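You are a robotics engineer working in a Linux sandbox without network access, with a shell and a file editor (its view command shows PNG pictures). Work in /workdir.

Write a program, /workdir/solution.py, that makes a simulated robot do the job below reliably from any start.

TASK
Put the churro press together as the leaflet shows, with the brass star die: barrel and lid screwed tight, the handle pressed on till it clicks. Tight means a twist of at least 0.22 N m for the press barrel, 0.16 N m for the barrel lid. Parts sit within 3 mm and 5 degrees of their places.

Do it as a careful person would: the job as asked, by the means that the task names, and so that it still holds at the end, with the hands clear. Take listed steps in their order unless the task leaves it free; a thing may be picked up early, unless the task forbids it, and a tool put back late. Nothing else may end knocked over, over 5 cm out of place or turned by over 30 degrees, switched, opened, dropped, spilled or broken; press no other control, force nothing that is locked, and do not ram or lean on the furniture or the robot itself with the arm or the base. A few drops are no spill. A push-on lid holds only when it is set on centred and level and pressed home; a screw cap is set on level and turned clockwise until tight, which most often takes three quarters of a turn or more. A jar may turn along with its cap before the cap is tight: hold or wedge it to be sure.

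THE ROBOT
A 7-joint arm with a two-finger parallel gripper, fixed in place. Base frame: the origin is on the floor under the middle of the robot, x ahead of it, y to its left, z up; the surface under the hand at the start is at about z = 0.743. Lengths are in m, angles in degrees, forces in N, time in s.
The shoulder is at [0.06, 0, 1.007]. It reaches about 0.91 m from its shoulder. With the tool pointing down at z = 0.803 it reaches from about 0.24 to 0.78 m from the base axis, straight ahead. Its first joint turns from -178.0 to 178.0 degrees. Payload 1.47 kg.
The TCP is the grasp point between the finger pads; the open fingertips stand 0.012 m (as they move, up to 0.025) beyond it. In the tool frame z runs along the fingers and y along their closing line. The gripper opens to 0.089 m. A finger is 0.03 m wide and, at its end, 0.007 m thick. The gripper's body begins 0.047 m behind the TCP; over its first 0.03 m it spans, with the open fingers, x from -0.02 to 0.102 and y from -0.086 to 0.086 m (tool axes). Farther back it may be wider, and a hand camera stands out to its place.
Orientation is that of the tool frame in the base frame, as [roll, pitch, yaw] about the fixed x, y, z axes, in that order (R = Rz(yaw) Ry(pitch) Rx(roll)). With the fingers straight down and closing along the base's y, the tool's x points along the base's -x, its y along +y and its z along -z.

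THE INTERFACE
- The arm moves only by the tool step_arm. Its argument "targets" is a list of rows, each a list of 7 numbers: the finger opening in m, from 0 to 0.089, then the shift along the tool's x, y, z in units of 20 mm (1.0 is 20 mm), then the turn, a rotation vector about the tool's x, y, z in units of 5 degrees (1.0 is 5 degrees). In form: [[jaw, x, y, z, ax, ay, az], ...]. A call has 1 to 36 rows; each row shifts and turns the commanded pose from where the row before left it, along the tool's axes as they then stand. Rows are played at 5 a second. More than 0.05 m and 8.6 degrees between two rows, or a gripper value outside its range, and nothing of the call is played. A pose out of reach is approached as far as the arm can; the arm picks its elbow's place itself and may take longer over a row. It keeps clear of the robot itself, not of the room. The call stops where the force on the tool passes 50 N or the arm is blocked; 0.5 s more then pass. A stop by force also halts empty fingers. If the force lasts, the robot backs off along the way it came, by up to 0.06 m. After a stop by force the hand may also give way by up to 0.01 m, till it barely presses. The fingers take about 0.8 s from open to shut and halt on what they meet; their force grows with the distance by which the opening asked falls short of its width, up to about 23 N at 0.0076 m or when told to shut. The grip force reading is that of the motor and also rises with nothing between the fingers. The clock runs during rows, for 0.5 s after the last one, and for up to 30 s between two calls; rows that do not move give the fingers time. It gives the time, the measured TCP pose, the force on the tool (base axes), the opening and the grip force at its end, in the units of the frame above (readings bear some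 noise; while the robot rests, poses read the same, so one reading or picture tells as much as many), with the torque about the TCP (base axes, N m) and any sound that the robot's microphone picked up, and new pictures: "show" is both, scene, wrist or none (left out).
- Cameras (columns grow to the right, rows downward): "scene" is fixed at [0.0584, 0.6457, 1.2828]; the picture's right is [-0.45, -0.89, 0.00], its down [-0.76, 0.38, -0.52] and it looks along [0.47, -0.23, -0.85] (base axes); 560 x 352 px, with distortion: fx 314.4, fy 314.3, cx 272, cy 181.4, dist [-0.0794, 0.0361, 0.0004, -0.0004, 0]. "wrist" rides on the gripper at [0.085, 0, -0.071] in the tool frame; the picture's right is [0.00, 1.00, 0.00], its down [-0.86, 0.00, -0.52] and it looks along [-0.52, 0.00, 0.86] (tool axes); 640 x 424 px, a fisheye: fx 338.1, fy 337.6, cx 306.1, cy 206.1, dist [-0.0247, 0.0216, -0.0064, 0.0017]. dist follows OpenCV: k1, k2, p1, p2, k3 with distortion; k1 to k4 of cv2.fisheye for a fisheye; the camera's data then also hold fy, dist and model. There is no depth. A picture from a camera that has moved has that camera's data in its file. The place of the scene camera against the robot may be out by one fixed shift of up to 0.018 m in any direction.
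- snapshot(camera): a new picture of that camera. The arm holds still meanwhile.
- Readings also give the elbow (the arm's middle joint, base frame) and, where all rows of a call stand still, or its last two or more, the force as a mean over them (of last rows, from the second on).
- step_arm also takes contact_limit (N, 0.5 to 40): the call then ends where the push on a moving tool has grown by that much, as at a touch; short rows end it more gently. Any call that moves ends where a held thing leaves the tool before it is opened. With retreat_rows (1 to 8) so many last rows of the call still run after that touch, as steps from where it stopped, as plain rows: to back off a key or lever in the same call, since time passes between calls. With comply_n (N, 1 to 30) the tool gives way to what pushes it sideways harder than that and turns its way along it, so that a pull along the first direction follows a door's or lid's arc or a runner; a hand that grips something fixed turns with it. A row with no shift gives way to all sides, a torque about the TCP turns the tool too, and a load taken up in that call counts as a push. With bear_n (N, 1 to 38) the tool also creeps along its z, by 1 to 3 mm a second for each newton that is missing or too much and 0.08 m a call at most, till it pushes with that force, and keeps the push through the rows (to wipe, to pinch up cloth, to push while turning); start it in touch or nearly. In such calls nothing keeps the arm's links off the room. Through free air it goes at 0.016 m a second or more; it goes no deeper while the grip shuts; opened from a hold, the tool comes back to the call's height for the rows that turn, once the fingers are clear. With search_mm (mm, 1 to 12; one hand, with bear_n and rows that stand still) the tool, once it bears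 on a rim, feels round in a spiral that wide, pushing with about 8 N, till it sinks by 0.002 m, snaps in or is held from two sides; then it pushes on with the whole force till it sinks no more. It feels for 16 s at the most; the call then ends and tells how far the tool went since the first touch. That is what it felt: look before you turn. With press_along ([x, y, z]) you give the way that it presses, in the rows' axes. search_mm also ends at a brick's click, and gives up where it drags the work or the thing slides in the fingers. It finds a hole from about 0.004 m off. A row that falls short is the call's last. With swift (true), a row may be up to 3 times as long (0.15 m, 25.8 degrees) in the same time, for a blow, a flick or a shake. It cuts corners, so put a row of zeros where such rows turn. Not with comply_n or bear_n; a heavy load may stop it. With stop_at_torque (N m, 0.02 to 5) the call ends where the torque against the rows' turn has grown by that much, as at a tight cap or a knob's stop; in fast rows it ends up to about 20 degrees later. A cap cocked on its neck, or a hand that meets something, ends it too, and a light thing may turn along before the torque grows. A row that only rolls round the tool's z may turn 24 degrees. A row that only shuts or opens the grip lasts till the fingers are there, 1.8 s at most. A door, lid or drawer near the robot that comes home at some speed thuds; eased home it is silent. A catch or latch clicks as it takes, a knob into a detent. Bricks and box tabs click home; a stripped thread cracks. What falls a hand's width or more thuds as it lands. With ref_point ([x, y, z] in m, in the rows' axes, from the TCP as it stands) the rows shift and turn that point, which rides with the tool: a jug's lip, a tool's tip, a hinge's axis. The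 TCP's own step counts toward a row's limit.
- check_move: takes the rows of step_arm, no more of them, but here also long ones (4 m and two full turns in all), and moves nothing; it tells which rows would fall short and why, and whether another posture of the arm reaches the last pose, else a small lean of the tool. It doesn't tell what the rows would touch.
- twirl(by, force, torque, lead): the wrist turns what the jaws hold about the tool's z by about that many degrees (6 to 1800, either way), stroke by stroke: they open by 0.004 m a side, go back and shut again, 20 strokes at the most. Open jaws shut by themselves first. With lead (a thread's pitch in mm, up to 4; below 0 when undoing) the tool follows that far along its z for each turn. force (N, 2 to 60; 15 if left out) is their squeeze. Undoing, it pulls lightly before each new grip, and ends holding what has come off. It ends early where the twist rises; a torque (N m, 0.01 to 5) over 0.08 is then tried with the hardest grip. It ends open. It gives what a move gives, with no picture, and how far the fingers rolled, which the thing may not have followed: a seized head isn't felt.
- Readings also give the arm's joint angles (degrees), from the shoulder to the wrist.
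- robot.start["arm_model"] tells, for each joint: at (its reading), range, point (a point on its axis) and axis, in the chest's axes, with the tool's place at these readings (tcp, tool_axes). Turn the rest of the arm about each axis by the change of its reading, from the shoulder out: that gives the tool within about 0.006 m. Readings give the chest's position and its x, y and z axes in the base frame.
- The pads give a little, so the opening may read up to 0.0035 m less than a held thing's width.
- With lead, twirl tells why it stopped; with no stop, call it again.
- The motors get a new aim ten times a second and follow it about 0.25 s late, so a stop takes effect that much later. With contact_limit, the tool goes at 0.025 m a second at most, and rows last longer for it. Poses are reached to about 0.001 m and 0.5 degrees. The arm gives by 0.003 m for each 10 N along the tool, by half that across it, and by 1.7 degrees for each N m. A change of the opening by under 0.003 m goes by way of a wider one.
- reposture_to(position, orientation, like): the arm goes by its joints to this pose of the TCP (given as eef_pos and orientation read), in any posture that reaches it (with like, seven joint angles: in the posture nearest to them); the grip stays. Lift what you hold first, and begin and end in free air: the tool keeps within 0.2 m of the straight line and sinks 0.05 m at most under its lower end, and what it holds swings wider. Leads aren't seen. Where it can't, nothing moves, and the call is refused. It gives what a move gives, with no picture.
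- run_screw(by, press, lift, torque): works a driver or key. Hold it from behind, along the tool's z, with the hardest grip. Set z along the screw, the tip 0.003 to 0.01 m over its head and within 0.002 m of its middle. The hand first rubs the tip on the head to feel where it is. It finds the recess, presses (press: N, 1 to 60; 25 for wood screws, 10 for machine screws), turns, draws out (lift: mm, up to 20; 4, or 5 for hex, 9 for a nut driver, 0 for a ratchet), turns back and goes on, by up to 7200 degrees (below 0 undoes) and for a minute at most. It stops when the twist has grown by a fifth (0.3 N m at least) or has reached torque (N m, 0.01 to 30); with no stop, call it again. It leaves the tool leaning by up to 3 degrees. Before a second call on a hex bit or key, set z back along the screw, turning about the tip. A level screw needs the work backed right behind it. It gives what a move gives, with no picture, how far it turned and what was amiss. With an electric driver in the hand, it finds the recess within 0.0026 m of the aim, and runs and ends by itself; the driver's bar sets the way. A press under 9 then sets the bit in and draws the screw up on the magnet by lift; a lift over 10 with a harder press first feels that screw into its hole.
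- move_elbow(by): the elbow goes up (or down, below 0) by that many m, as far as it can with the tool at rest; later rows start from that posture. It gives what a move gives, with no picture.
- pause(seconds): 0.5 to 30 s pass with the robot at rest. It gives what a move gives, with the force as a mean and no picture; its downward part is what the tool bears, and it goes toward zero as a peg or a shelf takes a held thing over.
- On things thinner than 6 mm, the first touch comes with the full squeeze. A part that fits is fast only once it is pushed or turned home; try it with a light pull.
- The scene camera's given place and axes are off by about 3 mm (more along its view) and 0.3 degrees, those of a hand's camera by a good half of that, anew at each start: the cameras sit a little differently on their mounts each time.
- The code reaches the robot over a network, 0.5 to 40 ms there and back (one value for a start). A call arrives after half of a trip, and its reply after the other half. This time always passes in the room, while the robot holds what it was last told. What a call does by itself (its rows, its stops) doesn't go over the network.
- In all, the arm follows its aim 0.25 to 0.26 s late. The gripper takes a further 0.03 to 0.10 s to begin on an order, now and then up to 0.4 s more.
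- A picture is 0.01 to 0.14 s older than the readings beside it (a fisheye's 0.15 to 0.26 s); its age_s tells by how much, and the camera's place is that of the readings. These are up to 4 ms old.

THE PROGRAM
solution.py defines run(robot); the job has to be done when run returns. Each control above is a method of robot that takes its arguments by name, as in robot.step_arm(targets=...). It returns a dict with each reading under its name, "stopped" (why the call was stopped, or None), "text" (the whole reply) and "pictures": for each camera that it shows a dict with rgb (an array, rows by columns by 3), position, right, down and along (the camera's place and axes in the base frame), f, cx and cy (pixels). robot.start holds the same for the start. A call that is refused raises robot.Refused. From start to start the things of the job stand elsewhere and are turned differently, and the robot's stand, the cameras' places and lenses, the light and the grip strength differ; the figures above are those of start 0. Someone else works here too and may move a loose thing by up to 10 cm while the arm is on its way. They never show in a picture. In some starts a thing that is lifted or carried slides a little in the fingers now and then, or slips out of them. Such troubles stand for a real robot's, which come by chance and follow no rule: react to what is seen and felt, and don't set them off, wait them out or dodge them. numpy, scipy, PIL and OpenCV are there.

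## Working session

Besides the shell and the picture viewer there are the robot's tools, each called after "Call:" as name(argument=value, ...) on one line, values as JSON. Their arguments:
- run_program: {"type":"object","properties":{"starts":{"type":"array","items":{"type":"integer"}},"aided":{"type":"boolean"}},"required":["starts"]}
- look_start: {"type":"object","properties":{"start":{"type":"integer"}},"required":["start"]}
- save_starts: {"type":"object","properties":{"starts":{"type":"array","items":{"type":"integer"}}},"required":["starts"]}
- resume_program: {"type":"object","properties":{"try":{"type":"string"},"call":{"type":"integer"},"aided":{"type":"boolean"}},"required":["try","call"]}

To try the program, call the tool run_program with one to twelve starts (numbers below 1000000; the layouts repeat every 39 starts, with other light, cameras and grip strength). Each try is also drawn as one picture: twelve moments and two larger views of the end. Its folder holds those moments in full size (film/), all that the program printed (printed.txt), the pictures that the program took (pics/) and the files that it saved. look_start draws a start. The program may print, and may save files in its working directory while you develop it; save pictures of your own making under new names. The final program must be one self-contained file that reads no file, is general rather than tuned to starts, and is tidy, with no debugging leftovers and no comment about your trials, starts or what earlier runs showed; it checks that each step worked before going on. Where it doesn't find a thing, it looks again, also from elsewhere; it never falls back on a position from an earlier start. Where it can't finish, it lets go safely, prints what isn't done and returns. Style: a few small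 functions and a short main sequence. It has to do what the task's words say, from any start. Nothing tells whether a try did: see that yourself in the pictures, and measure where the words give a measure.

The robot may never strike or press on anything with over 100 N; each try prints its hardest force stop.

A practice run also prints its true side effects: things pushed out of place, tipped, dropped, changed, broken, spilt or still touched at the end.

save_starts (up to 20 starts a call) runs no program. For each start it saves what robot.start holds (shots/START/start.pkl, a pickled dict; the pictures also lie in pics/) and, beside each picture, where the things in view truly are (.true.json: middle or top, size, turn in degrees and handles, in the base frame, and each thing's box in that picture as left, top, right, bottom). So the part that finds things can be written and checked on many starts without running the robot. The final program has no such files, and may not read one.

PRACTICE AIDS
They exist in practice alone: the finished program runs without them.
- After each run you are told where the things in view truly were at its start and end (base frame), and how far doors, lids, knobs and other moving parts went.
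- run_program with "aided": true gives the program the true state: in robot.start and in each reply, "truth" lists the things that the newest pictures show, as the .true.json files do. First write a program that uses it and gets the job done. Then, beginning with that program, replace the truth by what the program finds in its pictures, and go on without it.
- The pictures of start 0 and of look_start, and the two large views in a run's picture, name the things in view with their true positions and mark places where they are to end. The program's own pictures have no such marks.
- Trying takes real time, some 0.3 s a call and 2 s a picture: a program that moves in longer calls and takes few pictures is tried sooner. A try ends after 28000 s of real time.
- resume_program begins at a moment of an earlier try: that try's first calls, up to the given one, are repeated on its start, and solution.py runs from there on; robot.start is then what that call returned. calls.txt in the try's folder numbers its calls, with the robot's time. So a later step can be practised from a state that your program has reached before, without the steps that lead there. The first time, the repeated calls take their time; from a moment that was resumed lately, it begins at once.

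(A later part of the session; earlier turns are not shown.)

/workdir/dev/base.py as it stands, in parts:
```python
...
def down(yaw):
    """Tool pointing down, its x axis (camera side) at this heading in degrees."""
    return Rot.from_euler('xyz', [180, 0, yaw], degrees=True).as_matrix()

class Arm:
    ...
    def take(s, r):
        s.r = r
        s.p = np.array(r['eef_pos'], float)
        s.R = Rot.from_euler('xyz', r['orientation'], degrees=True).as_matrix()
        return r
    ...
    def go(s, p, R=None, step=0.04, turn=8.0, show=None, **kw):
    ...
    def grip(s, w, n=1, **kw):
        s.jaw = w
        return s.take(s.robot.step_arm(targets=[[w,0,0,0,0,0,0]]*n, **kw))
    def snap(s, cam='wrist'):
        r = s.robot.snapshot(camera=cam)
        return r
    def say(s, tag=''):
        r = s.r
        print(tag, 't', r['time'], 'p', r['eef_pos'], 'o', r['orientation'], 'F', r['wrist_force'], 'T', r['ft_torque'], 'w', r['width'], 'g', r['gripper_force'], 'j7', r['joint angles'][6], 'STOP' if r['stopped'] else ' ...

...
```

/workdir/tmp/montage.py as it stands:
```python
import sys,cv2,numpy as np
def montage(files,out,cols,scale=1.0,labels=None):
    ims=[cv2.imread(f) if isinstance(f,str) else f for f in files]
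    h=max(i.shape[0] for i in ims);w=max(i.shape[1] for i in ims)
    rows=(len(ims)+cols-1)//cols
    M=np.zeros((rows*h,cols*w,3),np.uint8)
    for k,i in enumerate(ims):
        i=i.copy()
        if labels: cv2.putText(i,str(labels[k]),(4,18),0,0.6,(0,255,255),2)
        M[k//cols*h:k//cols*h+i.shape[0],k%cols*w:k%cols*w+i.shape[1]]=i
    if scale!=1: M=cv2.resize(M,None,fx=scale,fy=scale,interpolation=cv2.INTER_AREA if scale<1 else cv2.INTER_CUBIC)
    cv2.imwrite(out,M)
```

View /workdir/tmp/l0.png

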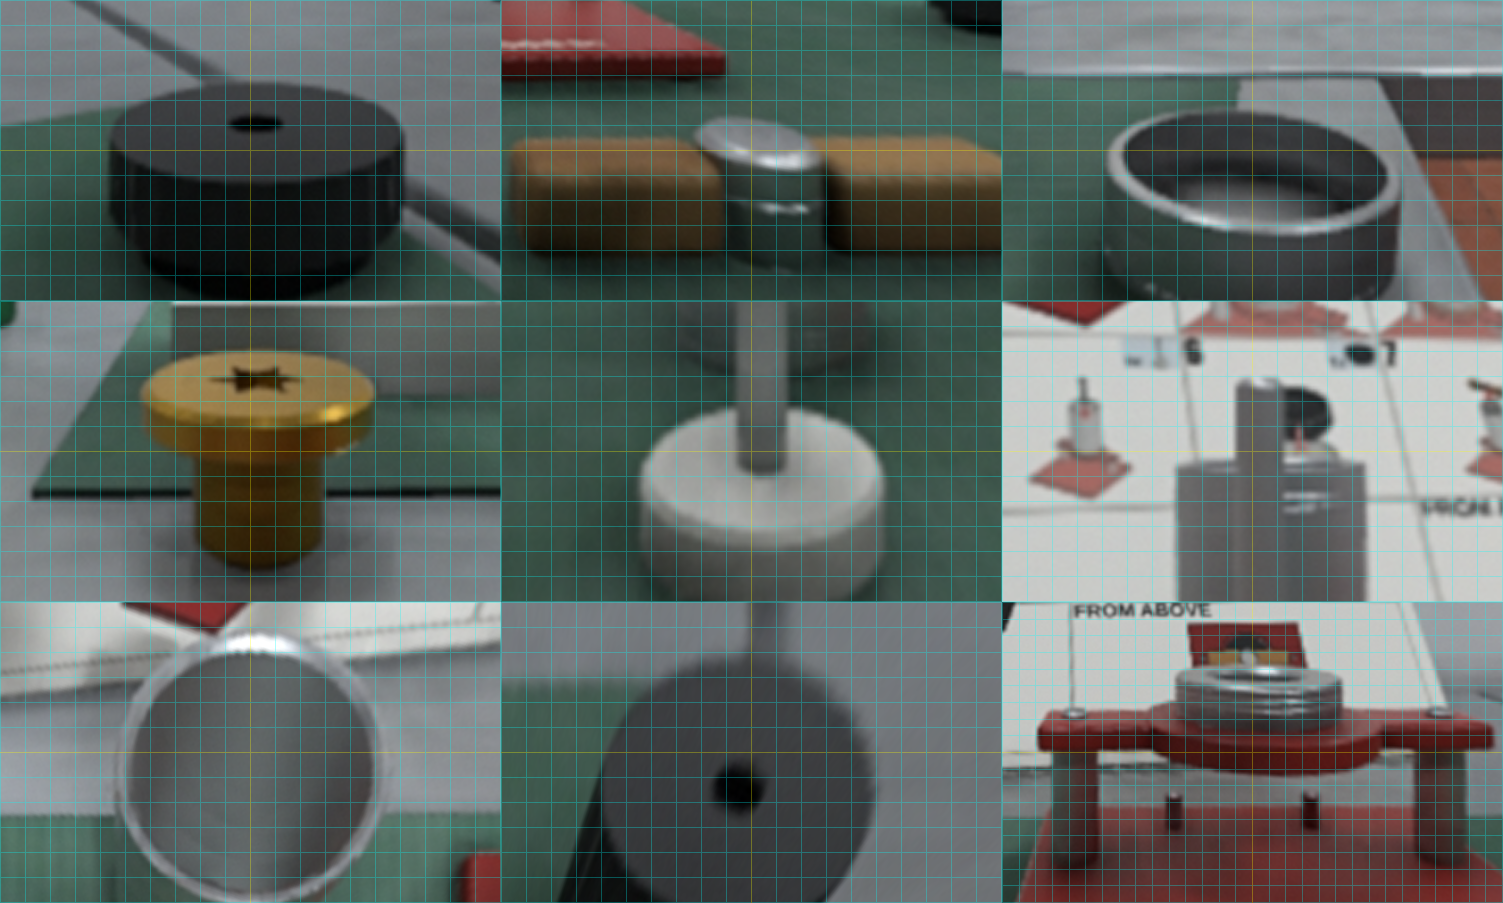

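```bash
cd /workdir; cat > dev/x2.py <<'E'
def tip(w): return 0.012+np.sqrt(0.055**2-(0.035465-(0.089-w)/2)**2)-0.042039
def run(robot):
    a = Arm(robot)
    def mv(p,R=None,**k):
        a.go(p,R,**k); a.say('  mv'); a.grip(a.jaw,2); a.say('  hold'); print('   err mm',np.round((a.p-p)*1000,1))
    R=down(90)
    mv([0.5,0.06,0.85],R)
    for w in (0.089,0.06,0.0):
        a.grip(w,1); a.say('grip')
        mv([0.5,0.06,0.78],R)
        a.go([0.5,0.06,0.745],R,step=0.003,contact_limit=3); a.say('touch'); print(a.p[2]-0.743,tip(w))
        a.grip(a.jaw,2); a.say('  hold')
        mv([0.5,0.06,0.79],R)
    a.grip(0.072)
    s=np.array([0.462,-0.023]); n=np.array([0.624,0.185])
    R=down(90)
    mv([*s,0.80],R); a.snap()
    mv([*s,0.7438+tip(0.056)],R,step=0.01)
    a.grip(0.0); a.say('closed'); a.grip(0.0,2); a.say('closed'); a.snap()
    mv([*s,0.86],R); a.snap()
    mv([*n,0.86],R); a.snap()
    a.go([*n,0.795+tip(0.056)-0.002],R,step=0.003,contact_limit=4); a.say('touch'); a.snap()
    a.grip(0.072); a.say('open')
    mv([*n,0.90],R); a.snap()
E
cat dev/base.py dev/x2.py > solution.py; sed -i "s/'truth','arm_model')}/'truth','arm_model',\"joints allow a turn about the tool's z of\")}/" dev/base.py;  cat dev/base.py dev/x2.py > solution.py
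```

```text
(no output)
```

Call:
run_program(starts=[30])

```text
start 30: the program ran to its end; ended at 47 s after 44 calls; force stops 0; side effects: none; picture: runs/007_start30/film.png
truly, at the start (base frame, m): churro press stand middle [0.599, 0.185, 0.776], turned -90.0 degrees; barrel seal middle [0.462, -0.023, 0.745], turned -98.0 degrees; star die middle [0.331, 0.396, 0.756], turned 123.0 degrees; press plunger middle [0.543, 0.374, 0.809], turned -57.0 degrees; drip dish middle [0.342, 0.034, 0.751], turned -90.0 degrees; press barrel middle [0.639, 0.353, 0.798], turned -170.0 degrees; barrel lid middle [0.595, -0.048, 0.754], turned -140.0 degrees; wooden handle middle [0.437, 0.165, 0.753], turned -93.0 degrees; round die middle [0.439, 0.31, 0.763], turned -90.0 degrees; scourer pack middle [0.409, 0.525, 0.757], turned 3.0 degrees; descaler tub middle [0.524, 0.528, 0.76], turned -84.0 degrees; tablet pack middle [0.404, 0.615, 0.758], turned -2.0 degrees
truly, at the end (base frame, m): churro press stand middle [0.599, 0.185, 0.776], turned -90.0 degrees; barrel seal middle [0.623, 0.186, 0.806], turned -98.0 degrees; star die middle [0.331, 0.396, 0.756], turned 123.0 degrees; press plunger middle [0.543, 0.374, 0.809], turned -57.0 degrees; drip dish middle [0.342, 0.034, 0.751], turned -90.0 degrees; press barrel middle [0.639, 0.353, 0.798], turned -170.0 degrees; barrel lid middle [0.595, -0.048, 0.754], turned -140.0 degrees; wooden handle middle [0.437, 0.165, 0.753], turned -93.0 degrees; churro press leaflet middle [0.847, 0.259, 0.873], turned -84.0 degrees; round die middle [0.439, 0.31, 0.763], turned -90.0 degrees; descaler tub middle [0.524, 0.528, 0.76], turned -84.0 degrees; scourer pack middle [0.409, 0.525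, 0.757], turned 3.0 degrees; rinse aid bottle middle [0.624, 0.61, 0.773], turned -86.0 degrees
79.9, -0.3, 90.3] F [0.1, -0.7, -0.5] T [-0.02, 0.0, 0.03] w 0.0714 g 0.1 j7 -96.0   
  hold t 30.3 p [0.4621, -0.0207, 0.8001] o [180.0, -0.2, 90.2] F [-0.3, -0.4, 0.1] T [-0.02, -0.05, -0.02] w 0.0714 g 0.0 j7 -95.8   {'mean force': [-0.08, 0.16, 0.0]}
   err mm [0.1 2.3 0.1]
  mv t 31.7 p [0.4625, -0.024, 0.765] o [179.9, 0.2, 89.7] F [-0.1, -1.0, 0.4] T [-0.03, 0.02, 0.04] w 0.0714 g 0.1 j7 -98.0   
  hold t 32.6 p [0.4625, -0.0242, 0.7653] o [179.9, 0.2, 89.7] F [0.1, 0.3, 1.2] T [0.0, 0.0, 0.03] w 0.0714 g 0.0 j7 -98.0   {'mean force': [0.21, 0.09, -0.03]}
   err mm [ 0.5 -1.2 -0.1]
closed t 34.3 p [0.4625, -0.0242, 0.7655] o [179.9, 0.2, 89.7] F [0.5, -0.1, -0.3] T [0.05, 0.0, 0.02] w 0.0586 g 27.8 j7 -97.9   {'mean force': [-0.22, 0.35, 0.03]}
closed t 35.2 p [0.4625, -0.0242, 0.7655] o [179.9, 0.2, 89.7] F [-0.6, 0.2, -0.1] T [-0.01, 0.02, -0.03] w 0.0586 g 27.5 j7 -97.9   {'mean force': [0.05, -0.12, -0.04]}
  mv t 36.5 p [0.4619, -0.0228, 0.8615] o [-179.9, 0.0, 90.2] F [0.2, 0.7, 0.3] T [0.01, 0.0, 0.0] w 0.0586 g 28.1 j7 -92.1   
  hold t 37.5 p [0.462, -0.0228, 0.8612] o [-179.9, 0.0, 90.2] F [0.6, -0.5, 0.2] T [-0.01, -0.01, 0.01] w 0.0586 g 28.0 j7 -92.1   {'mean force': [0.14, -0.15, 0.03]}
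   err mm [0.  0.2 1.2]
  mv t 39.6 p [0.6254, 0.1833, 0.8599] o [179.8, -0.1, 90.1] F [-0.4, -0.9, -1.0] T [0.0, -0.02, 0.02] w 0.0586 g 28.1 j7 -75.8   
  hold t 40.5 p [0.6252, 0.1829, 0.8601] o [179.8, -0.1, 90.1] F [-0.5, -0.2, 0.3] T [-0.03, 0.02, 0.0] w 0.0586 g 28.2 j7 -75.8   {'mean force': [0.18, -0.62, -0.19]}
   err mm [ 1.2 -2.1  0.1]
touch t 43.9 p [0.6236, 0.1857, 0.8272] o [-179.8, 0.1, 90.1] F [-0.1, 0.2, 1.2] T [-0.03, 0.01, 0.03] w 0.0586 g 27.5 j7 -75.6 STOP stopped in row 14: the force on the tool changed by as much as was asked; the commanded pose now lies on the row's line, as far along as the tool got {'stopped in row 14': "the force on the tool changed by as much as was asked; the commanded pose now lies on the row's line, as far along as the tool got"}
open t 44.8 p [0.6229, 0.1851, 0.8273] o [-179.8, 0.1, 90.1] F [0.0, -0.5, -0.2] T [-0.01, 0.0, 0.02] w 0.0722 g 0.2 j7 -75.7   {'mean force': [-0.09, -0.07, 0.0]}
  mv t 45.7 p [0.6228, 0.1842, 0.8983] o [180.0, 0.0, 89.6] F [0.8, 0.4, -0.6] T [0.0, 0.01, -0.02] w 0.0722 g 0.1 j7 -74.4   
  hold t 46.7 p [0.6227, 0.1847, 0.8988] o [180.0, 0.0, 89.6] F [-0.1, 0.9, 0.2] T [0.02, -0.01, 0.02] w 0.0722 g 0.1 j7 -74.4   {'mean force': [-0.03, 0.21, -0.05]}
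   err mm [-1.3 -0.3 -1.2]
```

```bash
cd /workdir; head -c 4500 runs/007_start30/printed.txt | cut -c1-150; python3 -c "
import cv2,glob,sys
sys.path.insert(0,'tmp')
from montage import *
fs=sorted(glob.glob('runs/007_start30/pics/*wrist.png'))[1:]
ims=[cv2.imread(f)[100:424,90:530] for f in fs]
montage(ims,'tmp/l0.png',3,1.2)
"
```

```text
  mv t 3.1 p [0.4984, 0.0586, 0.849] o [-179.7, -0.2, 89.8] F [0.2, -0.3, 0.0] T [0.02, 0.03, -0.02] w 0.0884 g 0.1 j7 -84.2   
  hold t 4.0 p [0.4985, 0.0587, 0.8488] o [-179.8, -0.2, 89.9] F [0.5, 0.5, 0.3] T [-0.02, 0.0, 0.0] w 0.0884 g 0.0 j7 -84.2   {'mean force': [-0.01, 
   err mm [-1.5 -1.3 -1.2]
grip t 4.7 p [0.4985, 0.0587, 0.8489] o [-179.8, -0.2, 89.9] F [1.4, 0.8, -0.6] T [0.05, -0.01, 0.0] w 0.0884 g 0.1 j7 -84.2   {'mean force': [-0.07, 
  mv t 5.7 p [0.5003, 0.0605, 0.7807] o [179.9, 0.2, 90.0] F [-0.4, -0.4, 0.2] T [0.0, -0.01, -0.03] w 0.0884 g 0.1 j7 -86.8   
  hold t 6.6 p [0.4992, 0.0605, 0.7804] o [179.8, 0.2, 89.9] F [-0.4, 0.0, 0.6] T [0.0, 0.0, 0.02] w 0.0884 g 0.1 j7 -86.8   {'mean force': [-0.18, -0
   err mm [-0.8  0.5  0.4]
touch t 9.2 p [0.5029, 0.0607, 0.7554] o [179.9, 0.2, 90.0] F [-0.3, -0.1, -0.2] T [0.01, 0.0, 0.02] w 0.0884 g 0.0 j7 -88.3 STOP stopped in row 10: t
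0.012399999999999967 0.011999479694203972
  hold t 10.1 p [0.5029, 0.0607, 0.7555] o [179.8, 0.2, 89.9] F [-0.4, -0.3, 0.3] T [0.02, 0.0, -0.02] w 0.0884 g 0.1 j7 -88.3   {'mean force': [-0.11
  mv t 11.0 p [0.4988, 0.0602, 0.7906] o [180.0, -0.2, 89.9] F [-0.2, 0.7, 0.5] T [0.0, -0.03, -0.01] w 0.0884 g 0.1 j7 -86.8   
  hold t 11.9 p [0.499, 0.0601, 0.7904] o [-179.9, -0.2, 89.9] F [-0.2, -0.8, 0.2] T [0.01, 0.0, -0.01] w 0.0884 g 0.0 j7 -86.8   {'mean force': [0.15
   err mm [-1.   0.1  0.4]
grip t 13.1 p [0.499, 0.0601, 0.7904] o [-179.9, -0.2, 90.4] F [0.0, 0.0, 0.0] T [0.02, -0.01, -0.01] w 0.0599 g 0.0 j7 -87.3   {'mean force': [0.0, -
  mv t 13.8 p [0.5009, 0.0596, 0.7802] o [-179.9, -0.2, 89.9] F [0.3, 0.0, 0.2] T [0.01, 0.02, 0.0] w 0.0599 g 0.1 j7 -87.5   
  hold t 14.7 p [0.5005, 0.0596, 0.7802] o [-179.9, -0.2, 89.9] F [0.1, 0.1, 0.1] T [-0.02, -0.01, -0.03] w 0.0599 g 0.1 j7 -87.5   {'mean force': [0.
   err mm [ 0.5 -0.4  0.2]
touch t 16.7 p [0.5009, 0.0598, 0.7642] o [-180.0, 0.0, 89.9] F [0.1, -1.1, 1.0] T [0.03, 0.05, 0.0] w 0.0599 g 0.1 j7 -87.9 STOP stopped in row 7: th
0.021199999999999997 0.020808505101037163
  hold t 17.6 p [0.5009, 0.0598, 0.7642] o [-180.0, 0.1, 89.9] F [0.1, -0.7, 1.1] T [0.01, -0.01, -0.01] w 0.0599 g 0.4 j7 -87.9   {'mean force': [0.1
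  mv t 18.4 p [0.4983, 0.0608, 0.7885] o [-180.0, 0.1, 89.9] F [-0.7, -0.2, -0.9] T [-0.05, -0.03, 0.01] w 0.0599 g 0.1 j7 -86.1   
  hold t 19.3 p [0.4987, 0.0609, 0.7892] o [-180.0, 0.1, 89.9] F [0.2, 0.1, -0.6] T [0.0, 0.0, -0.02] w 0.0599 g 0.0 j7 -86.1   {'mean force': [-0.21,
   err mm [-1.3  0.9 -0.8]
grip t 20.6 p [0.4986, 0.0608, 0.7892] o [-180.0, 0.1, 89.9] F [0.2, 0.1, 0.1] T [0.01, 0.0, 0.01] w 0.0 g 22.9 j7 -86.1   {'mean force': [-0.02, 0.01
  mv t 21.4 p [0.5015, 0.0602, 0.7808] o [-180.0, 0.1, 89.9] F [0.0, 0.0, -0.9] T [-0.01, 0.03, -0.02] w 0.0 g 22.6 j7 -86.8   
  hold t 22.3 p [0.5004, 0.0597, 0.7806] o [-180.0, 0.1, 89.9] F [0.2, 0.4, 0.1] T [0.03, -0.01, 0.02] w 0.0 g 22.9 j7 -86.8   {'mean force': [0.21, 0
   err mm [ 0.4 -0.3  0.6]
touch t 24.2 p [0.5008, 0.0594, 0.7672] o [-180.0, 0.1, 89.9] F [-0.2, -0.1, 0.4] T [0.0, 0.02, -0.02] w 0.0 g 22.4 j7 -87.6 STOP stopped in row 7: th
0.0242 0.02421382273762352
  hold t 25.1 p [0.5012, 0.0584, 0.7672] o [-180.0, 0.1, 89.9] F [-0.1, 0.4, -0.3] T [0.0, -0.01, 0.02] w 0.0 g 22.7 j7 -87.7   {'mean force': [-0.13,
  mv t 25.8 p [0.4993, 0.0598, 0.7895] o [179.9, -0.3, 90.3] F [0.3, 0.7, -0.7] T [-0.01, 0.01, 0.02] w 0.0 g 23.2 j7 -87.1   
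  hold t 26.8 p [0.4998, 0.0597, 0.7897] o [180.0, -0.2,
```

View /workdir/tmp/l0.png

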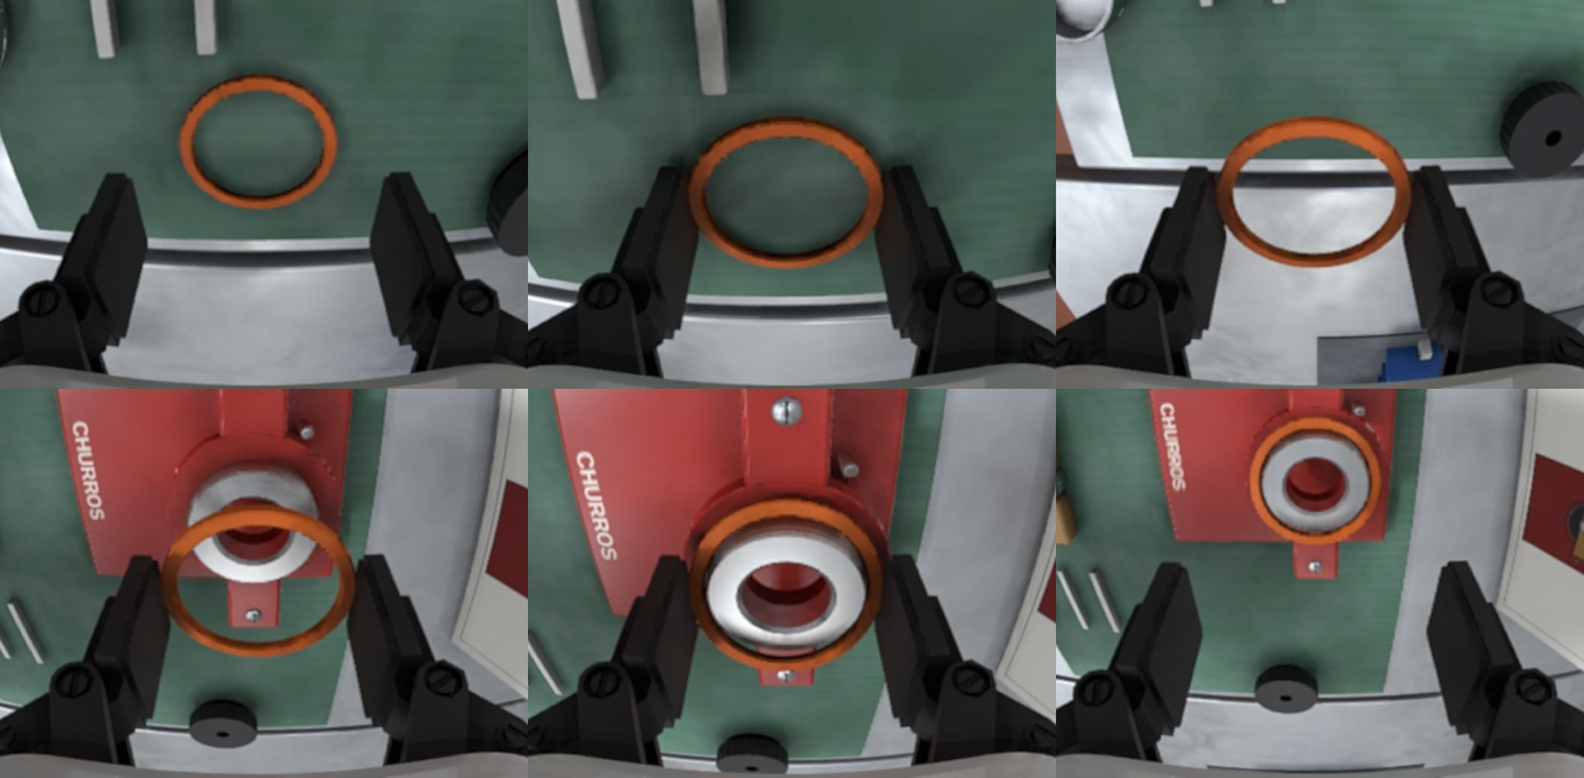

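```bash
cd /workdir; cat > dev/x2.py <<'E'
def run(robot):
    a = Arm(robot)
    C=[a.p.copy(),a.R.copy()]
    def cmd(p,R=None,hold=0,tag='',**k):
        R=C[1] if R is None else R
        rows=a.rows(np.array(p),R,C[0],C[1])+[[a.jaw,0,0,0,0,0,0]]*hold
        a.take(robot.step_arm(targets=rows,**k)); C[:]=[np.array(p),R]
        print(tag,'t',a.r['time'],'cmd',np.round(C[0]*1000,1),'err',np.round((a.p-C[0])*1000,1),np.round(np.degrees(Rot.from_matrix(a.R@R.T).as_rotvec()),1))
    cmd([0.5,0.06,0.9],down(90))
    for i in range(3): cmd(C[0],hold=3)
    for i in range(8): cmd(C[0]+[0.0004,0,0])
    for i in range(8): cmd(C[0]+[0,0.0004,0])
    for i in range(6): cmd(C[0]+[-0.0004,-0.0004,0])
    for i in range(6): cmd(C[0]+[0,0,-0.003])
    for i in range(3): cmd(C[0]+[0,0,-0.01])
    cmd([0.4,0.2,0.95],down(150)); cmd(C[0],hold=3)
    cmd([0.6,0.0,0.92],down(20)); cmd(C[0],hold=3)
    cmd([0.5,0.06,0.9],down(90));cmd(C[0],hold=3)
    a.take(robot.pause(seconds=3)); print(np.round((a.p-C[0])*1000,1))
    for i in range(3): cmd(C[0]+[0,0,-0.01],contact_limit=5)
E
cat dev/base.py dev/x2.py > solution.py
```

```text
(no output)
```

Call:
run_program(starts=[30])

```text
start 30: the program ran to its end; ended at 50 s after 45 calls; force stops 0; side effects: none; picture: runs/008_start30/film.png
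truly, at the start (base frame, m): churro press stand middle [0.599, 0.185, 0.776], turned -90.0 degrees; barrel seal middle [0.462, -0.023, 0.745], turned -98.0 degrees; star die middle [0.331, 0.396, 0.756], turned 123.0 degrees; press plunger middle [0.543, 0.374, 0.809], turned -57.0 degrees; drip dish middle [0.342, 0.034, 0.751], turned -90.0 degrees; press barrel middle [0.639, 0.353, 0.798], turned -170.0 degrees; barrel lid middle [0.595, -0.048, 0.754], turned -140.0 degrees; wooden handle middle [0.437, 0.165, 0.753], turned -93.0 degrees; round die middle [0.439, 0.31, 0.763], turned -90.0 degrees; scourer pack middle [0.409, 0.525, 0.757], turned 3.0 degrees; descaler tub middle [0.524, 0.528, 0.76], turned -84.0 degrees; tablet pack middle [0.404, 0.615, 0.758], turned -2.0 degrees
truly, at the end (base frame, m): churro press stand middle [0.599, 0.185, 0.776], turned -90.0 degrees; barrel seal middle [0.462, -0.023, 0.745], turned -98.0 degrees; star die middle [0.331, 0.396, 0.756], turned 123.0 degrees; drip dish middle [0.342, 0.034, 0.751], turned -90.0 degrees; press barrel middle [0.639, 0.353, 0.798], turned -170.0 degrees; barrel lid middle [0.595, -0.048, 0.754], turned -140.0 degrees; wooden handle middle [0.437, 0.165, 0.753], turned -93.0 degrees; round die middle [0.439, 0.31, 0.763], turned -90.0 degrees; churro press leaflet middle [0.847, 0.259, 0.873], turned -84.0 degrees; short divider middle [0.619, -0.311, 0.77], turned 0.0 degrees
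t 12.2 cmd [502.  60. 900.] err [-0.2 -0.1 -0.1] [ 0.1 -0.2 -0.2]
 t 12.9 cmd [502.4  60.  900. ] err [-0.1 -1.2 -0.2] [ 0.1 -0.2 -0.2]
 t 13.6 cmd [502.8  60.  900. ] err [ 0.4 -0.5  0.1] [ 0.1 -0.2 -0.2]
 t 14.3 cmd [503.2  60.  900. ] err [-0.1 -0.6 -0.1] [ 0.1 -0.2 -0.2]
 t 15.1 cmd [503.2  60.4 900. ] err [-0.5 -0.2 -0.3] [ 0.1 -0.2 -0.1]
 t 15.8 cmd [503.2  60.8 900. ] err [-0.5 -0.7 -0.2] [ 0.1 -0.2 -0.2]
 t 16.6 cmd [503.2  61.2 900. ] err [-1.  -0.2 -0.2] [ 0.1 -0.2 -0.2]
 t 17.3 cmd [503.2  61.6 900. ] err [-1.  -0.6 -0.1] [ 0.1 -0.2 -0.2]
 t 18.0 cmd [503.2  62.  900. ] err [ 0.  -0.3  0. ] [ 0.1 -0.2 -0.2]
 t 18.8 cmd [503.2  62.4 900. ] err [-0.2 -0.7 -0.2] [ 0.1 -0.2 -0.2]
 t 19.5 cmd [503.2  62.8 900. ] err [-0.8 -0.4 -0.2] [ 0.1 -0.2 -0.1]
 t 20.2 cmd [503.2  63.2 900. ] err [-0.8 -0.8 -0.1] [ 0.1 -0.2 -0.2]
 t 20.9 cmd [502.8  62.8 900. ] err [ 0.3 -1.3 -0.2] [ 0.1 -0.2 -0.2]
 t 21.7 cmd [502.4  62.4 900. ] err [ 0.7 -0.8 -0.2] [ 0.1 -0.2 -0.2]
 t 22.4 cmd [502.  62. 900.] err [ 0.1 -1.  -0.2] [ 0.1 -0.2 -0.2]
 t 23.1 cmd [501.6  61.6 900. ] err [ 0.6 -0.6 -0.1] [ 0.1 -0.2 -0.2]
 t 23.9 cmd [501.2  61.2 900. ] err [-0.1 -0.6 -0.4] [ 0.1 -0.2 -0.2]
 t 24.6 cmd [500.8  60.8 900. ] err [ 0.5 -0.1 -0.3] [ 0.1 -0.2 -0.2]
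 t 25.3 cmd [500.8  60.8 897. ] err [0.7 0.1 0.4] [ 0.1 -0.2 -0.2]
 t 26.1 cmd [500.8  60.8 894. ] err [ 0.4 -0.2  0.2] [ 0.1 -0.2 -0.2]
 t 26.8 cmd [500.8  60.8 891. ] err [-0.3 -0.4  0. ] [ 0.1 -0.2 -0.2]
 t 27.5 cmd [500.8  60.8 888. ] err [-0.1 -0.6 -0.2] [ 0.1 -0.2 -0.2]
 t 28.3 cmd [500.8  60.8 885. ] err [ 0.2 -0.5 -0.1] [ 0.1 -0.2 -0.2]
 t 29.0 cmd [500.8  60.8 882. ] err [ 0.4 -0.3  0.5] [ 0.1 -0.2 -0.2]
 t 29.7 cmd [500.8  60.8 872. ] err [-0.2 -0.8  0.1] [ 0.1 -0.1 -0.2]
 t 30.5 cmd [500.8  60.8 862. ] err [-0.2 -0.7 -0.3] [ 0.   0.  -0.1]
 t 31.2 cmd [500.8  60.8 852. ] err [-0.1 -0.9 -0.9] [ 0.1 -0.  -0.2]
 t 33.3 cmd [400. 200. 950.] err [ 0.6  0.4 -0.9] [-0.   0.1  0. ]
 t 34.7 cmd [400. 200. 950.] err [ 1.   0.1 -0.8] [ 0.1  0.1 -0.2]
 t 38.6 cmd [600.   0. 920.] err [ 0.2 -0.3 -0.1] [-0.1  0.1 -0.2]
 t 39.9 cmd [600.   0. 920.] err [-0.2  0.2 -0.4] [-0.2  0.   0. ]
 t 42.5 cmd [500.  60. 900.] err [-0.8  0.1  0.1] [-0.1  0.1 -0. ]
 t 43.8 cmd [500.  60. 900.] err [-0.3 -0.2  0.5] [ 0.   0.1 -0.1]
[-0.3 -0.2  0.6]
 t 48.3 cmd [500.  60. 890.] err [-1.7 -0.9 -0.5] [ 0.   0.1 -0.2]
 t 49.2 cmd [500.  60. 880.] err [-1.3 -0.5 -1.1] [ 0.   0.1 -0.1]
 t 50.2 cmd [500.  60. 870.] err [-1.5 -0.5 -0.9] [ 0.   0.1 -0.1]
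```

```bash
cd /workdir; head -n 14 $(ls -d runs/* | tail -1)/printed.txt
```

```text
 t 3.7 cmd [500.  60. 900.] err [-1.5 -0.7 -0.2] [ 0.1 -0.2 -0.2]
 t 5.8 cmd [500.  60. 900.] err [-1.5 -0.7 -0.2] [ 0.1 -0.2 -0.2]
 t 7.2 cmd [500.  60. 900.] err [-1.5 -0.7 -0.2] [ 0.1 -0.2 -0.2]
 t 8.5 cmd [500.  60. 900.] err [-1.5 -0.7 -0.2] [ 0.1 -0.2 -0.2]
 t 9.2 cmd [500.4  60.  900. ] err [-0.6 -1.2 -0.3] [ 0.1 -0.2 -0.2]
 t 10.0 cmd [500.8  60.  900. ] err [-1.  -1.1 -0.2] [ 0.1 -0.2 -0.2]
 t 10.7 cmd [501.2  60.  900. ] err [-0.3 -0.5 -0.1] [ 0.1 -0.2 -0.2]
 t 11.4 cmd [501.6  60.  900. ] err [-0.8 -0.6 -0.1] [ 0.1 -0.2 -0.2]
 t 12.2 cmd [502.  60. 900.] err [-0.2 -0.1 -0.1] [ 0.1 -0.2 -0.2]
 t 12.9 cmd [502.4  60.  900. ] err [-0.1 -1.2 -0.2] [ 0.1 -0.2 -0.2]
 t 13.6 cmd [502.8  60.  900. ] err [ 0.4 -0.5  0.1] [ 0.1 -0.2 -0.2]
 t 14.3 cmd [503.2  60.  900. ] err [-0.1 -0.6 -0.1] [ 0.1 -0.2 -0.2]
 t 15.1 cmd [503.2  60.4 900. ] err [-0.5 -0.2 -0.3] [ 0.1 -0.2 -0.1]
 t 15.8 cmd [503.2  60.8 900. ] err [-0.5 -0.7 -0.2] [ 0.1 -0.2 -0.2]
```

```bash
cd /workdir; cat > dev/base.py <<'E'
import numpy as np, cv2, pickle
from scipy.spatial.transform import Rotation as Rot

def down(yaw):
    return Rot.from_euler('xyz', [180, 0, yaw], degrees=True).as_matrix()
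def tip(w): return 0.012+np.sqrt(0.055**2-(0.035465-(0.089-w)/2)**2)-0.042039

class Arm:
    def __init__(s, robot):
        s.robot = robot; s.jaw = 0.089; s.take(robot.start, True)
    def take(s, r, sync=True):
        s.r = r
        s.p = np.array(r['eef_pos'], float)
        s.R = Rot.from_euler('xyz', r['orientation'], degrees=True).as_matrix()
        if sync: s.cp, s.cR = s.p.copy(), s.R.copy()
        return r
    def rows(s, p, R, step=0.04, turn=8.0):
        p0, R0 = s.cp, s.cR
        d = np.asarray(p) - p0
        rv = Rot.from_matrix(R0.T @ R).as_rotvec()
        n = max(1, int(np.ceil(max(np.linalg.norm(d)/step, np.degrees(np.linalg.norm(rv))/turn))))
        out = []
        for k in range(n):
            Rk = R0 @ Rot.from_rotvec(rv*k/n).as_matrix()
            out.append([s.jaw, *(Rk.T @ d/n/0.02), *(np.degrees(rv)/n/5)])
        return [[float(v) for v in r] for r in out]
    def go(s, p, R=None, step=0.04, turn=8.0, **kw):
        R = s.cR if R is None else R
        rows = s.rows(p, R, step=step, turn=turn)
        while rows:
            part, rows = rows[:36], rows[36:]
            r = s.take(s.robot.step_arm(targets=part, **kw))
            if r['stopped']: return r
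        if not set(kw) & {'bear_n','comply_n'}: s.cp, s.cR = np.array(p,float), R
        return r
    def trim(s, p, R=None, tol=0.0004):
        s.go(p, R)
        for _ in range(6):
            e = np.array(p) - s.p
            if np.linalg.norm(e[:2]) < tol and abs(e[2]) < 0.001: break
            s.go(s.cp + 0.6*e)
    def grip(s, w, n=1, **kw):
        s.jaw = w
        return s.take(s.robot.step_arm(targets=[[w,0,0,0,0,0,0]]*n, **kw), bool(kw))
    def snap(s, cam='wrist'):
        return s.robot.snapshot(camera=cam)
    def say(s, tag=''):
        r = s.r
        print(tag, 't', r['time'], 'p', r['eef_pos'], 'o', r['orientation'], 'F', r.get('mean force',r['wrist_force']), 'T', r['ft_torque'], 'w', r['width'], 'g', r['gripper_force'], 'j7', r['joint angles'][6], 'STOP' if r['stopped'] else '', (r['stopped'] or '')[:150], {k:v for k,v in r.items() if k not in ('time','eef_pos','orientation','wrist_force','ft_torque','width','gripper_force','joint angles','stopped','text','pictures','elbow','chest position','chest axes','truth','arm_model','mean force',"joints allow a turn about the tool's z of") and not k.startswith('stopped')} or '')
E
cat > dev/x2.py <<'E'
def run(robot):
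    a = Arm(robot)
    def tr(*names):
        T={t['name']:t for t in a.snap().get('truth',[])}
        for n in names: print('   TRUTH',n,T.get(n) and (T[n]['centre'],T[n]['yaw'],T[n]['tilt']))
    def pick(xy,ztip,w,yaw,hi=0.95):
        a.go([*a.p[:2],hi]); a.jaw=min(0.089,w+0.016); a.go([*xy,hi],down(yaw))
        z=ztip+tip(w); a.trim([*xy,z+0.025]); a.trim([*xy,z]); a.grip(0); a.say('gripped'); a.go([*xy,hi]); a.grip(0,3); a.say('lifted')
    n=np.array([0.624,0.185])
    pick([0.462,-0.023],0.7436,0.059,90)
    a.go([*n,0.95]); a.trim([*n,0.833]); a.say('above'); tr('barrel seal')
    a.grip(0,3,bear_n=5,search_mm=3); a.say('search'); print(a.r['text']); tr('barrel seal')
    a.grip(0.072); a.go([*n,0.88]); tr('barrel seal')
    pick([0.331,0.396],0.764,0.046,90)
    a.go([*n,0.95]); a.trim([*n,0.809+0.024+tip(0.046)+0.003]); a.say('above'); tr('star die')
    a.go([*n,0.809+tip(0.046)-0.004],step=0.003,contact_limit=4); a.say('down'); tr('star die')
    a.grip(0,3,bear_n=5,search_mm=3); a.say('search'); tr('star die')
    a.grip(0.06); a.go([*n,0.88]); tr('star die','barrel seal')
    pick([0.639,0.353],0.825,0.056,-90,hi=0.96)
    a.go([*n,0.96],down(90)); a.trim([*n,0.816+0.082+tip(0.056)+0.004]); a.say('above'); tr('press barrel')
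    a.go([*n,0.795+0.082+tip(0.056)],step=0.003,contact_limit=5); a.say('down'); tr('press barrel')
    a.grip(0,3,bear_n=8,search_mm=3); a.say('search'); tr('press barrel','churro press stand')
E
cat dev/base.py dev/x2.py > solution.py
```

```text
(no output)
```

Call:
run_program(starts=[30], aided=true)

```text
start 30: the program ran to its end; ended at 112 s after 72 calls; force stops 0; side effects: ch barrel is still touched; picture: runs/009_start30/film.png
truly, at the start (base frame, m): churro press stand middle [0.599, 0.185, 0.776], turned -90.0 degrees; barrel seal middle [0.462, -0.023, 0.745], turned -98.0 degrees; star die middle [0.331, 0.396, 0.756], turned 123.0 degrees; press plunger middle [0.543, 0.374, 0.809], turned -57.0 degrees; drip dish middle [0.342, 0.034, 0.751], turned -90.0 degrees; press barrel middle [0.639, 0.353, 0.798], turned -170.0 degrees; barrel lid middle [0.595, -0.048, 0.754], turned -140.0 degrees; wooden handle middle [0.437, 0.165, 0.753], turned -93.0 degrees; round die middle [0.439, 0.31, 0.763], turned -90.0 degrees; scourer pack middle [0.409, 0.525, 0.757], turned 3.0 degrees; descaler tub middle [0.524, 0.528, 0.76], turned -84.0 degrees; tablet pack middle [0.404, 0.615, 0.758], turned -2.0 degrees
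truly, at the end (base frame, m): churro press stand middle [0.599, 0.185, 0.776], turned -90.0 degrees; barrel seal middle [0.623, 0.184, 0.799], turned -99.0 degrees; press plunger middle [0.543, 0.374, 0.809], turned -57.0 degrees; drip dish middle [0.342, 0.034, 0.751], turned -90.0 degrees; press barrel middle [0.624, 0.185, 0.862], turned 6.0 degrees; barrel lid middle [0.595, -0.048, 0.754], turned -140.0 degrees; wooden handle middle [0.437, 0.165, 0.753], turned -93.0 degrees; churro press leaflet middle [0.847, 0.259, 0.873], turned -84.0 degrees; round die middle [0.439, 0.31, 0.763], turned -90.0 degrees; descaler tub middle [0.524, 0.528, 0.76], turned -84.0 degrees; scourer pack middle [0.409, 0.525, 0.757], turned 3.0 degrees; rinse aid bottle middle [0.624, 0.61, 0.773], turned -86.0 degrees
truly, parts that move: brown carton right wall turns from 90 (shut) to 0 (open) degrees: 2 at the start, 2 to 2 on the way, 2 at the end; brown carton back bottom flap turns from 90 (shut) to 0 (open) degrees: 0 at the start, 0 to 0 on the way, 0 at the end
 the measured one
   TRUTH barrel seal ([0.623, 0.184, 0.799], -99.0, 0)
   TRUTH barrel seal ([0.623, 0.184, 0.799], -99.0, 0)
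gripped t 56.0 p [0.3313, 0.3963, 0.7874] o [-179.8, 0.2, 90.0] F [-0.26, -0.39, 1.39] T [0.0, 0.04, 0.02] w 0.0452 g 27.5 j7 -32.3   
lifted t 58.8 p [0.3314, 0.3974, 0.9494] o [-179.8, 0.2, 90.0] F [0.05, -0.1, -1.83] T [0.0, -0.02, 0.05] w 0.0452 g 28.2 j7 -34.0   
above t 63.5 p [0.6238, 0.1852, 0.8585] o [-179.8, 0.2, 90.0] F [-0.2, -0.2, -1.8] T [0.01, 0.0, -0.02] w 0.0452 g 28.3 j7 -74.8   
   TRUTH star die ([0.624, 0.185, 0.827], 123.0, 0)
down t 66.3 p [0.6242, 0.1847, 0.8325] o [-179.8, 0.2, 90.0] F [-0.5, 0.4, -1.2] T [0.01, 0.06, 0.0] w 0.0452 g 28.1 j7 -75.0 STOP stopped in row 11: the force on the tool changed by as much as was asked; the commanded pose now lies on the row's line, as far along as the tool got 
   TRUTH star die ([0.624, 0.185, 0.801], 123.0, 0)
search t 70.9 p [0.6227, 0.1847, 0.8326] o [179.6, 0.0, 89.5] F [-0.78, -0.39, 2.98] T [0.01, -0.03, 0.01] w 0.0452 g 27.7 j7 -74.3 STOP stopped in row 3: it sank and bears again, or is held from two sides; the commanded pose is now the measured one {'the tool went since the first touch': [-0.0015, -0.0001, 0.0002]}
   TRUTH star die ([0.623, 0.185, 0.801], 122.0, 1)
   TRUTH star die ([0.623, 0.185, 0.801], 123.0, 0)
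   TRUTH barrel seal ([0.623, 0.184, 0.799], -99.0, 0)
gripped t 84.3 p [0.6385, 0.3526, 0.8471] o [179.9, -0.1, -89.9] F [-0.37, -0.02, 0.21] T [0.02, 0.0, 0.0] w 0.0551 g 27.7 j7 109.9   
lifted t 86.8 p [0.6385, 0.352, 0.9591] o [179.9, -0.2, -89.9] F [0.1, -0.21, -1.9] T [0.01, 0.0, -0.02] w 0.0551 g 27.3 j7 112.8   
above t 93.4 p [0.6239, 0.1851, 0.9242] o [179.9, 0.1, 90.0] F [0.5, -1.0, -2.1] T [0.08, 0.06, 0.03] w 0.0551 g 27.9 j7 -73.8   
   TRUTH press barrel ([0.624, 0.185, 0.875], 10.0, 0)
down t 95.2 p [0.6238, 0.1851, 0.9112] o [-180.0, 0.1, 90.1] F [-0.3, 0.0, -2.9] T [-0.03, 0.09, 0.06] w 0.0551 g 27.7 j7 -74.3 STOP stopped in row 6: the force on the tool changed by as much as was asked; the commanded pose now lies on the row's line, as far along as the tool got 
   TRUTH press barrel ([0.624, 0.185, 0.862], 10.0, 0)
search t 112.4 p [0.6235, 0.1853, 0.9077] o [179.9, 0.4, 87.1] F [0.28, -0.23, 5.62] T [0.03, 0.07, 0.06] w 0.0551 g 27.4 j7 -70.9   {'the tool went since the first touch': [-0.0001, 0.0003, -0.0033]}
   TRUTH press barrel ([0.624, 0.185, 0.862], 6.0, 0)
   TRUTH churro press stand ([0.599, 0.185, 0.776], -90.0, 0)
```

```bash
cd /workdir; head -n 26 $(ls -d runs/* | tail -1)/printed.txt
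```

```text
gripped t 16.8 p [0.4622, -0.0231, 0.765] o [180.0, -0.2, 89.8] F [0.07, -0.13, 0.25] T [0.01, 0.0, 0.01] w 0.0584 g 27.7 j7 -99.5   
lifted t 19.4 p [0.4612, -0.0247, 0.9503] o [180.0, 0.0, 89.8] F [-0.13, -0.1, 0.15] T [0.01, 0.01, 0.0] w 0.0584 g 28.1 j7 -89.5   
above t 24.7 p [0.6237, 0.1852, 0.8326] o [180.0, 0.0, 89.8] F [0.6, 1.0, 0.2] T [-0.04, 0.02, 0.01] w 0.0584 g 28.1 j7 -75.9   
   TRUTH barrel seal ([0.624, 0.185, 0.813], -98.0, 0)
search t 40.5 p [0.6232, 0.1842, 0.8187] o [179.8, -0.8, 90.9] F [-0.56, -0.04, 4.14] T [0.06, 0.0, 0.04] w 0.0579 g 26.9 j7 -77.3 STOP stopped in row 3: it sank and bears again, or is held from two sides; the commanded pose is now the measured one {'the tool went since the first touch': [-0.001, -0.0011, -0.0001]}
time: 40.5
eef_pos: [0.6232, 0.1842, 0.8187]
orientation: [179.8, -0.8, 90.9]
wrist_force: [-0.5, 1.0, 0.4]
mean force: [-0.56, -0.04, 4.14]
ft_torque: [0.06, 0.0, 0.04]
width: 0.0579
gripper_force: 26.9
joint angles: [24.9, 33.0, -8.3, 97.1, 6.8, 50.0, -77.3]
elbow: [0.2452, 0.0775, 1.2225]
joints allow a turn about the tool's z of: [280.0, -130.0]
the tool went since the first touch: [-0.001, -0.0011, -0.0001]
chest position: [-0.0003, 0.0, 1.007]
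chest axes: [[1.0, -0.0001, 0.0001], [0.0001, 1.0, 0.0], [-0.0001, 0.0, 1.0]]
stopped in row 3: it sank and bears again, or is held from two sides; the commanded pose is now the measured one
   TRUTH barrel seal ([0.623, 0.184, 0.799], -99.0, 0)
   TRUTH barrel seal ([0.623, 0.184, 0.799], -99.0, 0)
gripped t 56.0 p [0.3313, 0.3963, 0.7874] o [-179.8, 0.2, 90.0] F [-0.26, -0.39, 1.39] T [0.0, 0.04, 0.02] w 0.0452 g 27.5 j7 -32.3   
lifted t 58.8 p [0.3314, 0.3974, 0.9494] o [-179.8, 0.2, 90.0] F [0.05, -0.1, -1.83] T [0.0, -0.02, 0.05] w 0.0452 g 28.2 j7 -34.0   
above t 63.5 p [0.6238, 0.1852, 0.8585] o [-179.8, 0.2, 90.0] F [-0.2, -0.2, -1.8] T [0.01, 0.0, -0.02] w 0.0452 g 28.3 j7 -74.8   
   TRUTH star die ([0.624, 0.185, 0.827], 123.0, 0)
```

```bash
cd /workdir; tail -n 8 runs/009_start30/calls.txt; cat > dev/x2.py <<'E'
def run(robot):
    a = Arm(robot)
    def tr(*names):
        T={t['name']:t for t in a.snap().get('truth',[])}
        for n in names: print('   TRUTH',n,T.get(n) and (T[n]['centre'],T[n]['yaw'],T[n]['tilt']))
    def pick(xy,ztip,w,yaw,hi=0.95):
        a.go([*a.p[:2],hi]); a.jaw=min(0.089,w+0.016); a.go([*xy,hi],down(yaw))
        z=ztip+tip(w); a.trim([*xy,z+0.025]); a.trim([*xy,z]); a.grip(0); a.say('gripped'); a.go([*xy,hi]); a.grip(0,3); a.say('lifted')
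    n=np.array([0.624,0.185])
    a.jaw=0
    for k in range(5):
        a.take(robot.twirl(by=200,force=20,torque=0.3,lead=3)); a.say('twirl')
        if k==0: print(a.r['text'])
        tr('press barrel','churro press stand')
E
cat dev/base.py dev/x2.py > solution.py
```

```text
65 86.8 s step_arm
66 91.9 s step_arm
67 93.4 s step_arm
68 93.4 s snapshot
69 95.2 s step_arm
70 95.2 s snapshot
71 112.4 s step_arm
72 112.4 s snapshot
```

Call:
resume_program(try="runs/009_start30", call=69, aided=true)

```text
start 30: the program ran to its end; ended at 127 s after 10 calls; force stops 0; side effects: none; picture: runs/010_start30/film.png
truly, at the start (base frame, m): churro press stand middle [0.599, 0.185, 0.776], turned -90.0 degrees; barrel seal middle [0.462, -0.023, 0.745], turned -98.0 degrees; star die middle [0.331, 0.396, 0.756], turned 123.0 degrees; press plunger middle [0.543, 0.374, 0.809], turned -57.0 degrees; drip dish middle [0.342, 0.034, 0.751], turned -90.0 degrees; press barrel middle [0.639, 0.353, 0.798], turned -170.0 degrees; barrel lid middle [0.595, -0.048, 0.754], turned -140.0 degrees; wooden handle middle [0.437, 0.165, 0.753], turned -93.0 degrees; round die middle [0.439, 0.31, 0.763], turned -90.0 degrees; scourer pack middle [0.409, 0.525, 0.757], turned 3.0 degrees; descaler tub middle [0.524, 0.528, 0.76], turned -84.0 degrees; tablet pack middle [0.404, 0.615, 0.758], turned -2.0 degrees
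truly, at the end (base frame, m): churro press stand middle [0.598, 0.185, 0.776], turned -90.0 degrees; barrel seal middle [0.622, 0.184, 0.799], turned -101.0 degrees; star die middle [0.614, 0.174, 0.822], turned -36.0 degrees; press plunger middle [0.543, 0.374, 0.809], turned -57.0 degrees; drip dish middle [0.342, 0.034, 0.751], turned -90.0 degrees; press barrel middle [0.485, 0.175, 0.771], turned -23.0 degrees; barrel lid middle [0.595, -0.048, 0.754], turned -140.0 degrees; wooden handle middle [0.434, 0.166, 0.753], turned -98.0 degrees; churro press leaflet middle [0.847, 0.259, 0.873], turned -84.0 degrees; round die middle [0.439, 0.31, 0.763], turned -90.0 degrees; descaler tub middle [0.524, 0.528, 0.76], turned -84.0 degrees; scourer pack middle [0.409, 0.525, 0.757], turned 3.0 degrees; rinse aid bottle middle [0.624, 0.61, 0.773], turned -86.0 degrees
truly, parts that move: brown carton right bottom flap turns from 90 (shut) to 0 (open) degrees: -0 at the start, -0 to -0 on the way, -0 at the end; brown carton right wall turns from 90 (shut) to 0 (open) degrees: 2 at the start, 2 to 2 on the way, 2 at the end; brown carton right top flap turns from 90 (shut) to 0 (open) degrees: -0 at the start, -0 to -0 on the way, -0 at the end
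twirl t 117.6 p [0.6226, 0.1906, 0.9288] o [179.7, -1.1, -111.1] F [0.07, 0.04, 0.04] T [0.06, 0.03, -0.02] w 0.0699 g 0.1 j7 122.8   {'fingers rolled': 200.0, 'strokes': 2}
time: 117.6
eef_pos: [0.6226, 0.1906, 0.9288]
orientation: [179.7, -1.1, -111.1]
wrist_force: [-0.1, 0.2, -0.6]
mean force: [0.07, 0.04, 0.04]
ft_torque: [0.06, 0.03, -0.02]
width: 0.0699
gripper_force: 0.1
joint angles: [38.2, 28.4, -24.5, 87.5, 11.6, 67.6, 122.8]
elbow: [0.2187, 0.0984, 1.241]
chest position: [-0.0002, 0.0, 1.007]
chest axes: [[1.0, 0.0, 0.0], [0.0, 1.0, 0.0], [0.0, 0.0, 1.0]]
fingers rolled: 200.0
strokes: 2
   TRUTH press barrel ([0.5, 0.16, 0.778], -36.0, 97)
   TRUTH churro press stand ([0.598, 0.185, 0.776], -90.0, 0)
twirl t 120.5 p [0.6226, 0.1906, 0.9288] o [179.7, -1.1, -111.1] F [-0.1, 0.03, -0.03] T [-0.03, -0.03, -0.01] w 0.0 g 22.9 j7 122.8 STOP the jaws are shut, and hold nothing {'fingers rolled': 0.0, 'strokes': 0}
   TRUTH press barrel ([0.485, 0.175, 0.771], -23.0, 90)
   TRUTH churro press stand ([0.598, 0.185, 0.776], -90.0, 0)
twirl t 122.6 p [0.6226, 0.1906, 0.9288] o [179.7, -1.1, -111.1] F [0.13, -0.1, 0.01] T [0.02, -0.02, -0.02] w 0.0 g 23.1 j7 122.8 STOP the jaws are shut, and hold nothing {'fingers rolled': 0.0, 'strokes': 0}
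   TRUTH press barrel ([0.485, 0.175, 0.771], -23.0, 90)
   TRUTH churro press stand ([0.598, 0.185, 0.776], -90.0, 0)
twirl t 124.7 p [0.6226, 0.1906, 0.9288] o [179.7, -1.1, -111.1] F [0.1, 0.16, -0.17] T [-0.02, -0.01, 0.0] w 0.0 g 22.5 j7 122.8 STOP the jaws are shut, and hold nothing {'fingers rolled': 0.0, 'strokes': 0}
   TRUTH press barrel ([0.485, 0.175, 0.771], -23.0, 90)
   TRUTH churro press stand ([0.598, 0.185, 0.776], -90.0, 0)
twirl t 126.8 p [0.6226, 0.1906, 0.9288] o [179.7, -1.1, -111.1] F [-0.01, -0.03, -0.05] T [-0.01, -0.02, -0.01] w 0.0 g 22.8 j7 122.8 STOP the jaws are shut, and hold nothing {'fingers rolled': 0.0, 'strokes': 0}
   TRUTH press barrel ([0.485, 0.175, 0.771], -23.0, 90)
   TRUTH churro press stand ([0.598, 0.185, 0.776], -90.0, 0)
```

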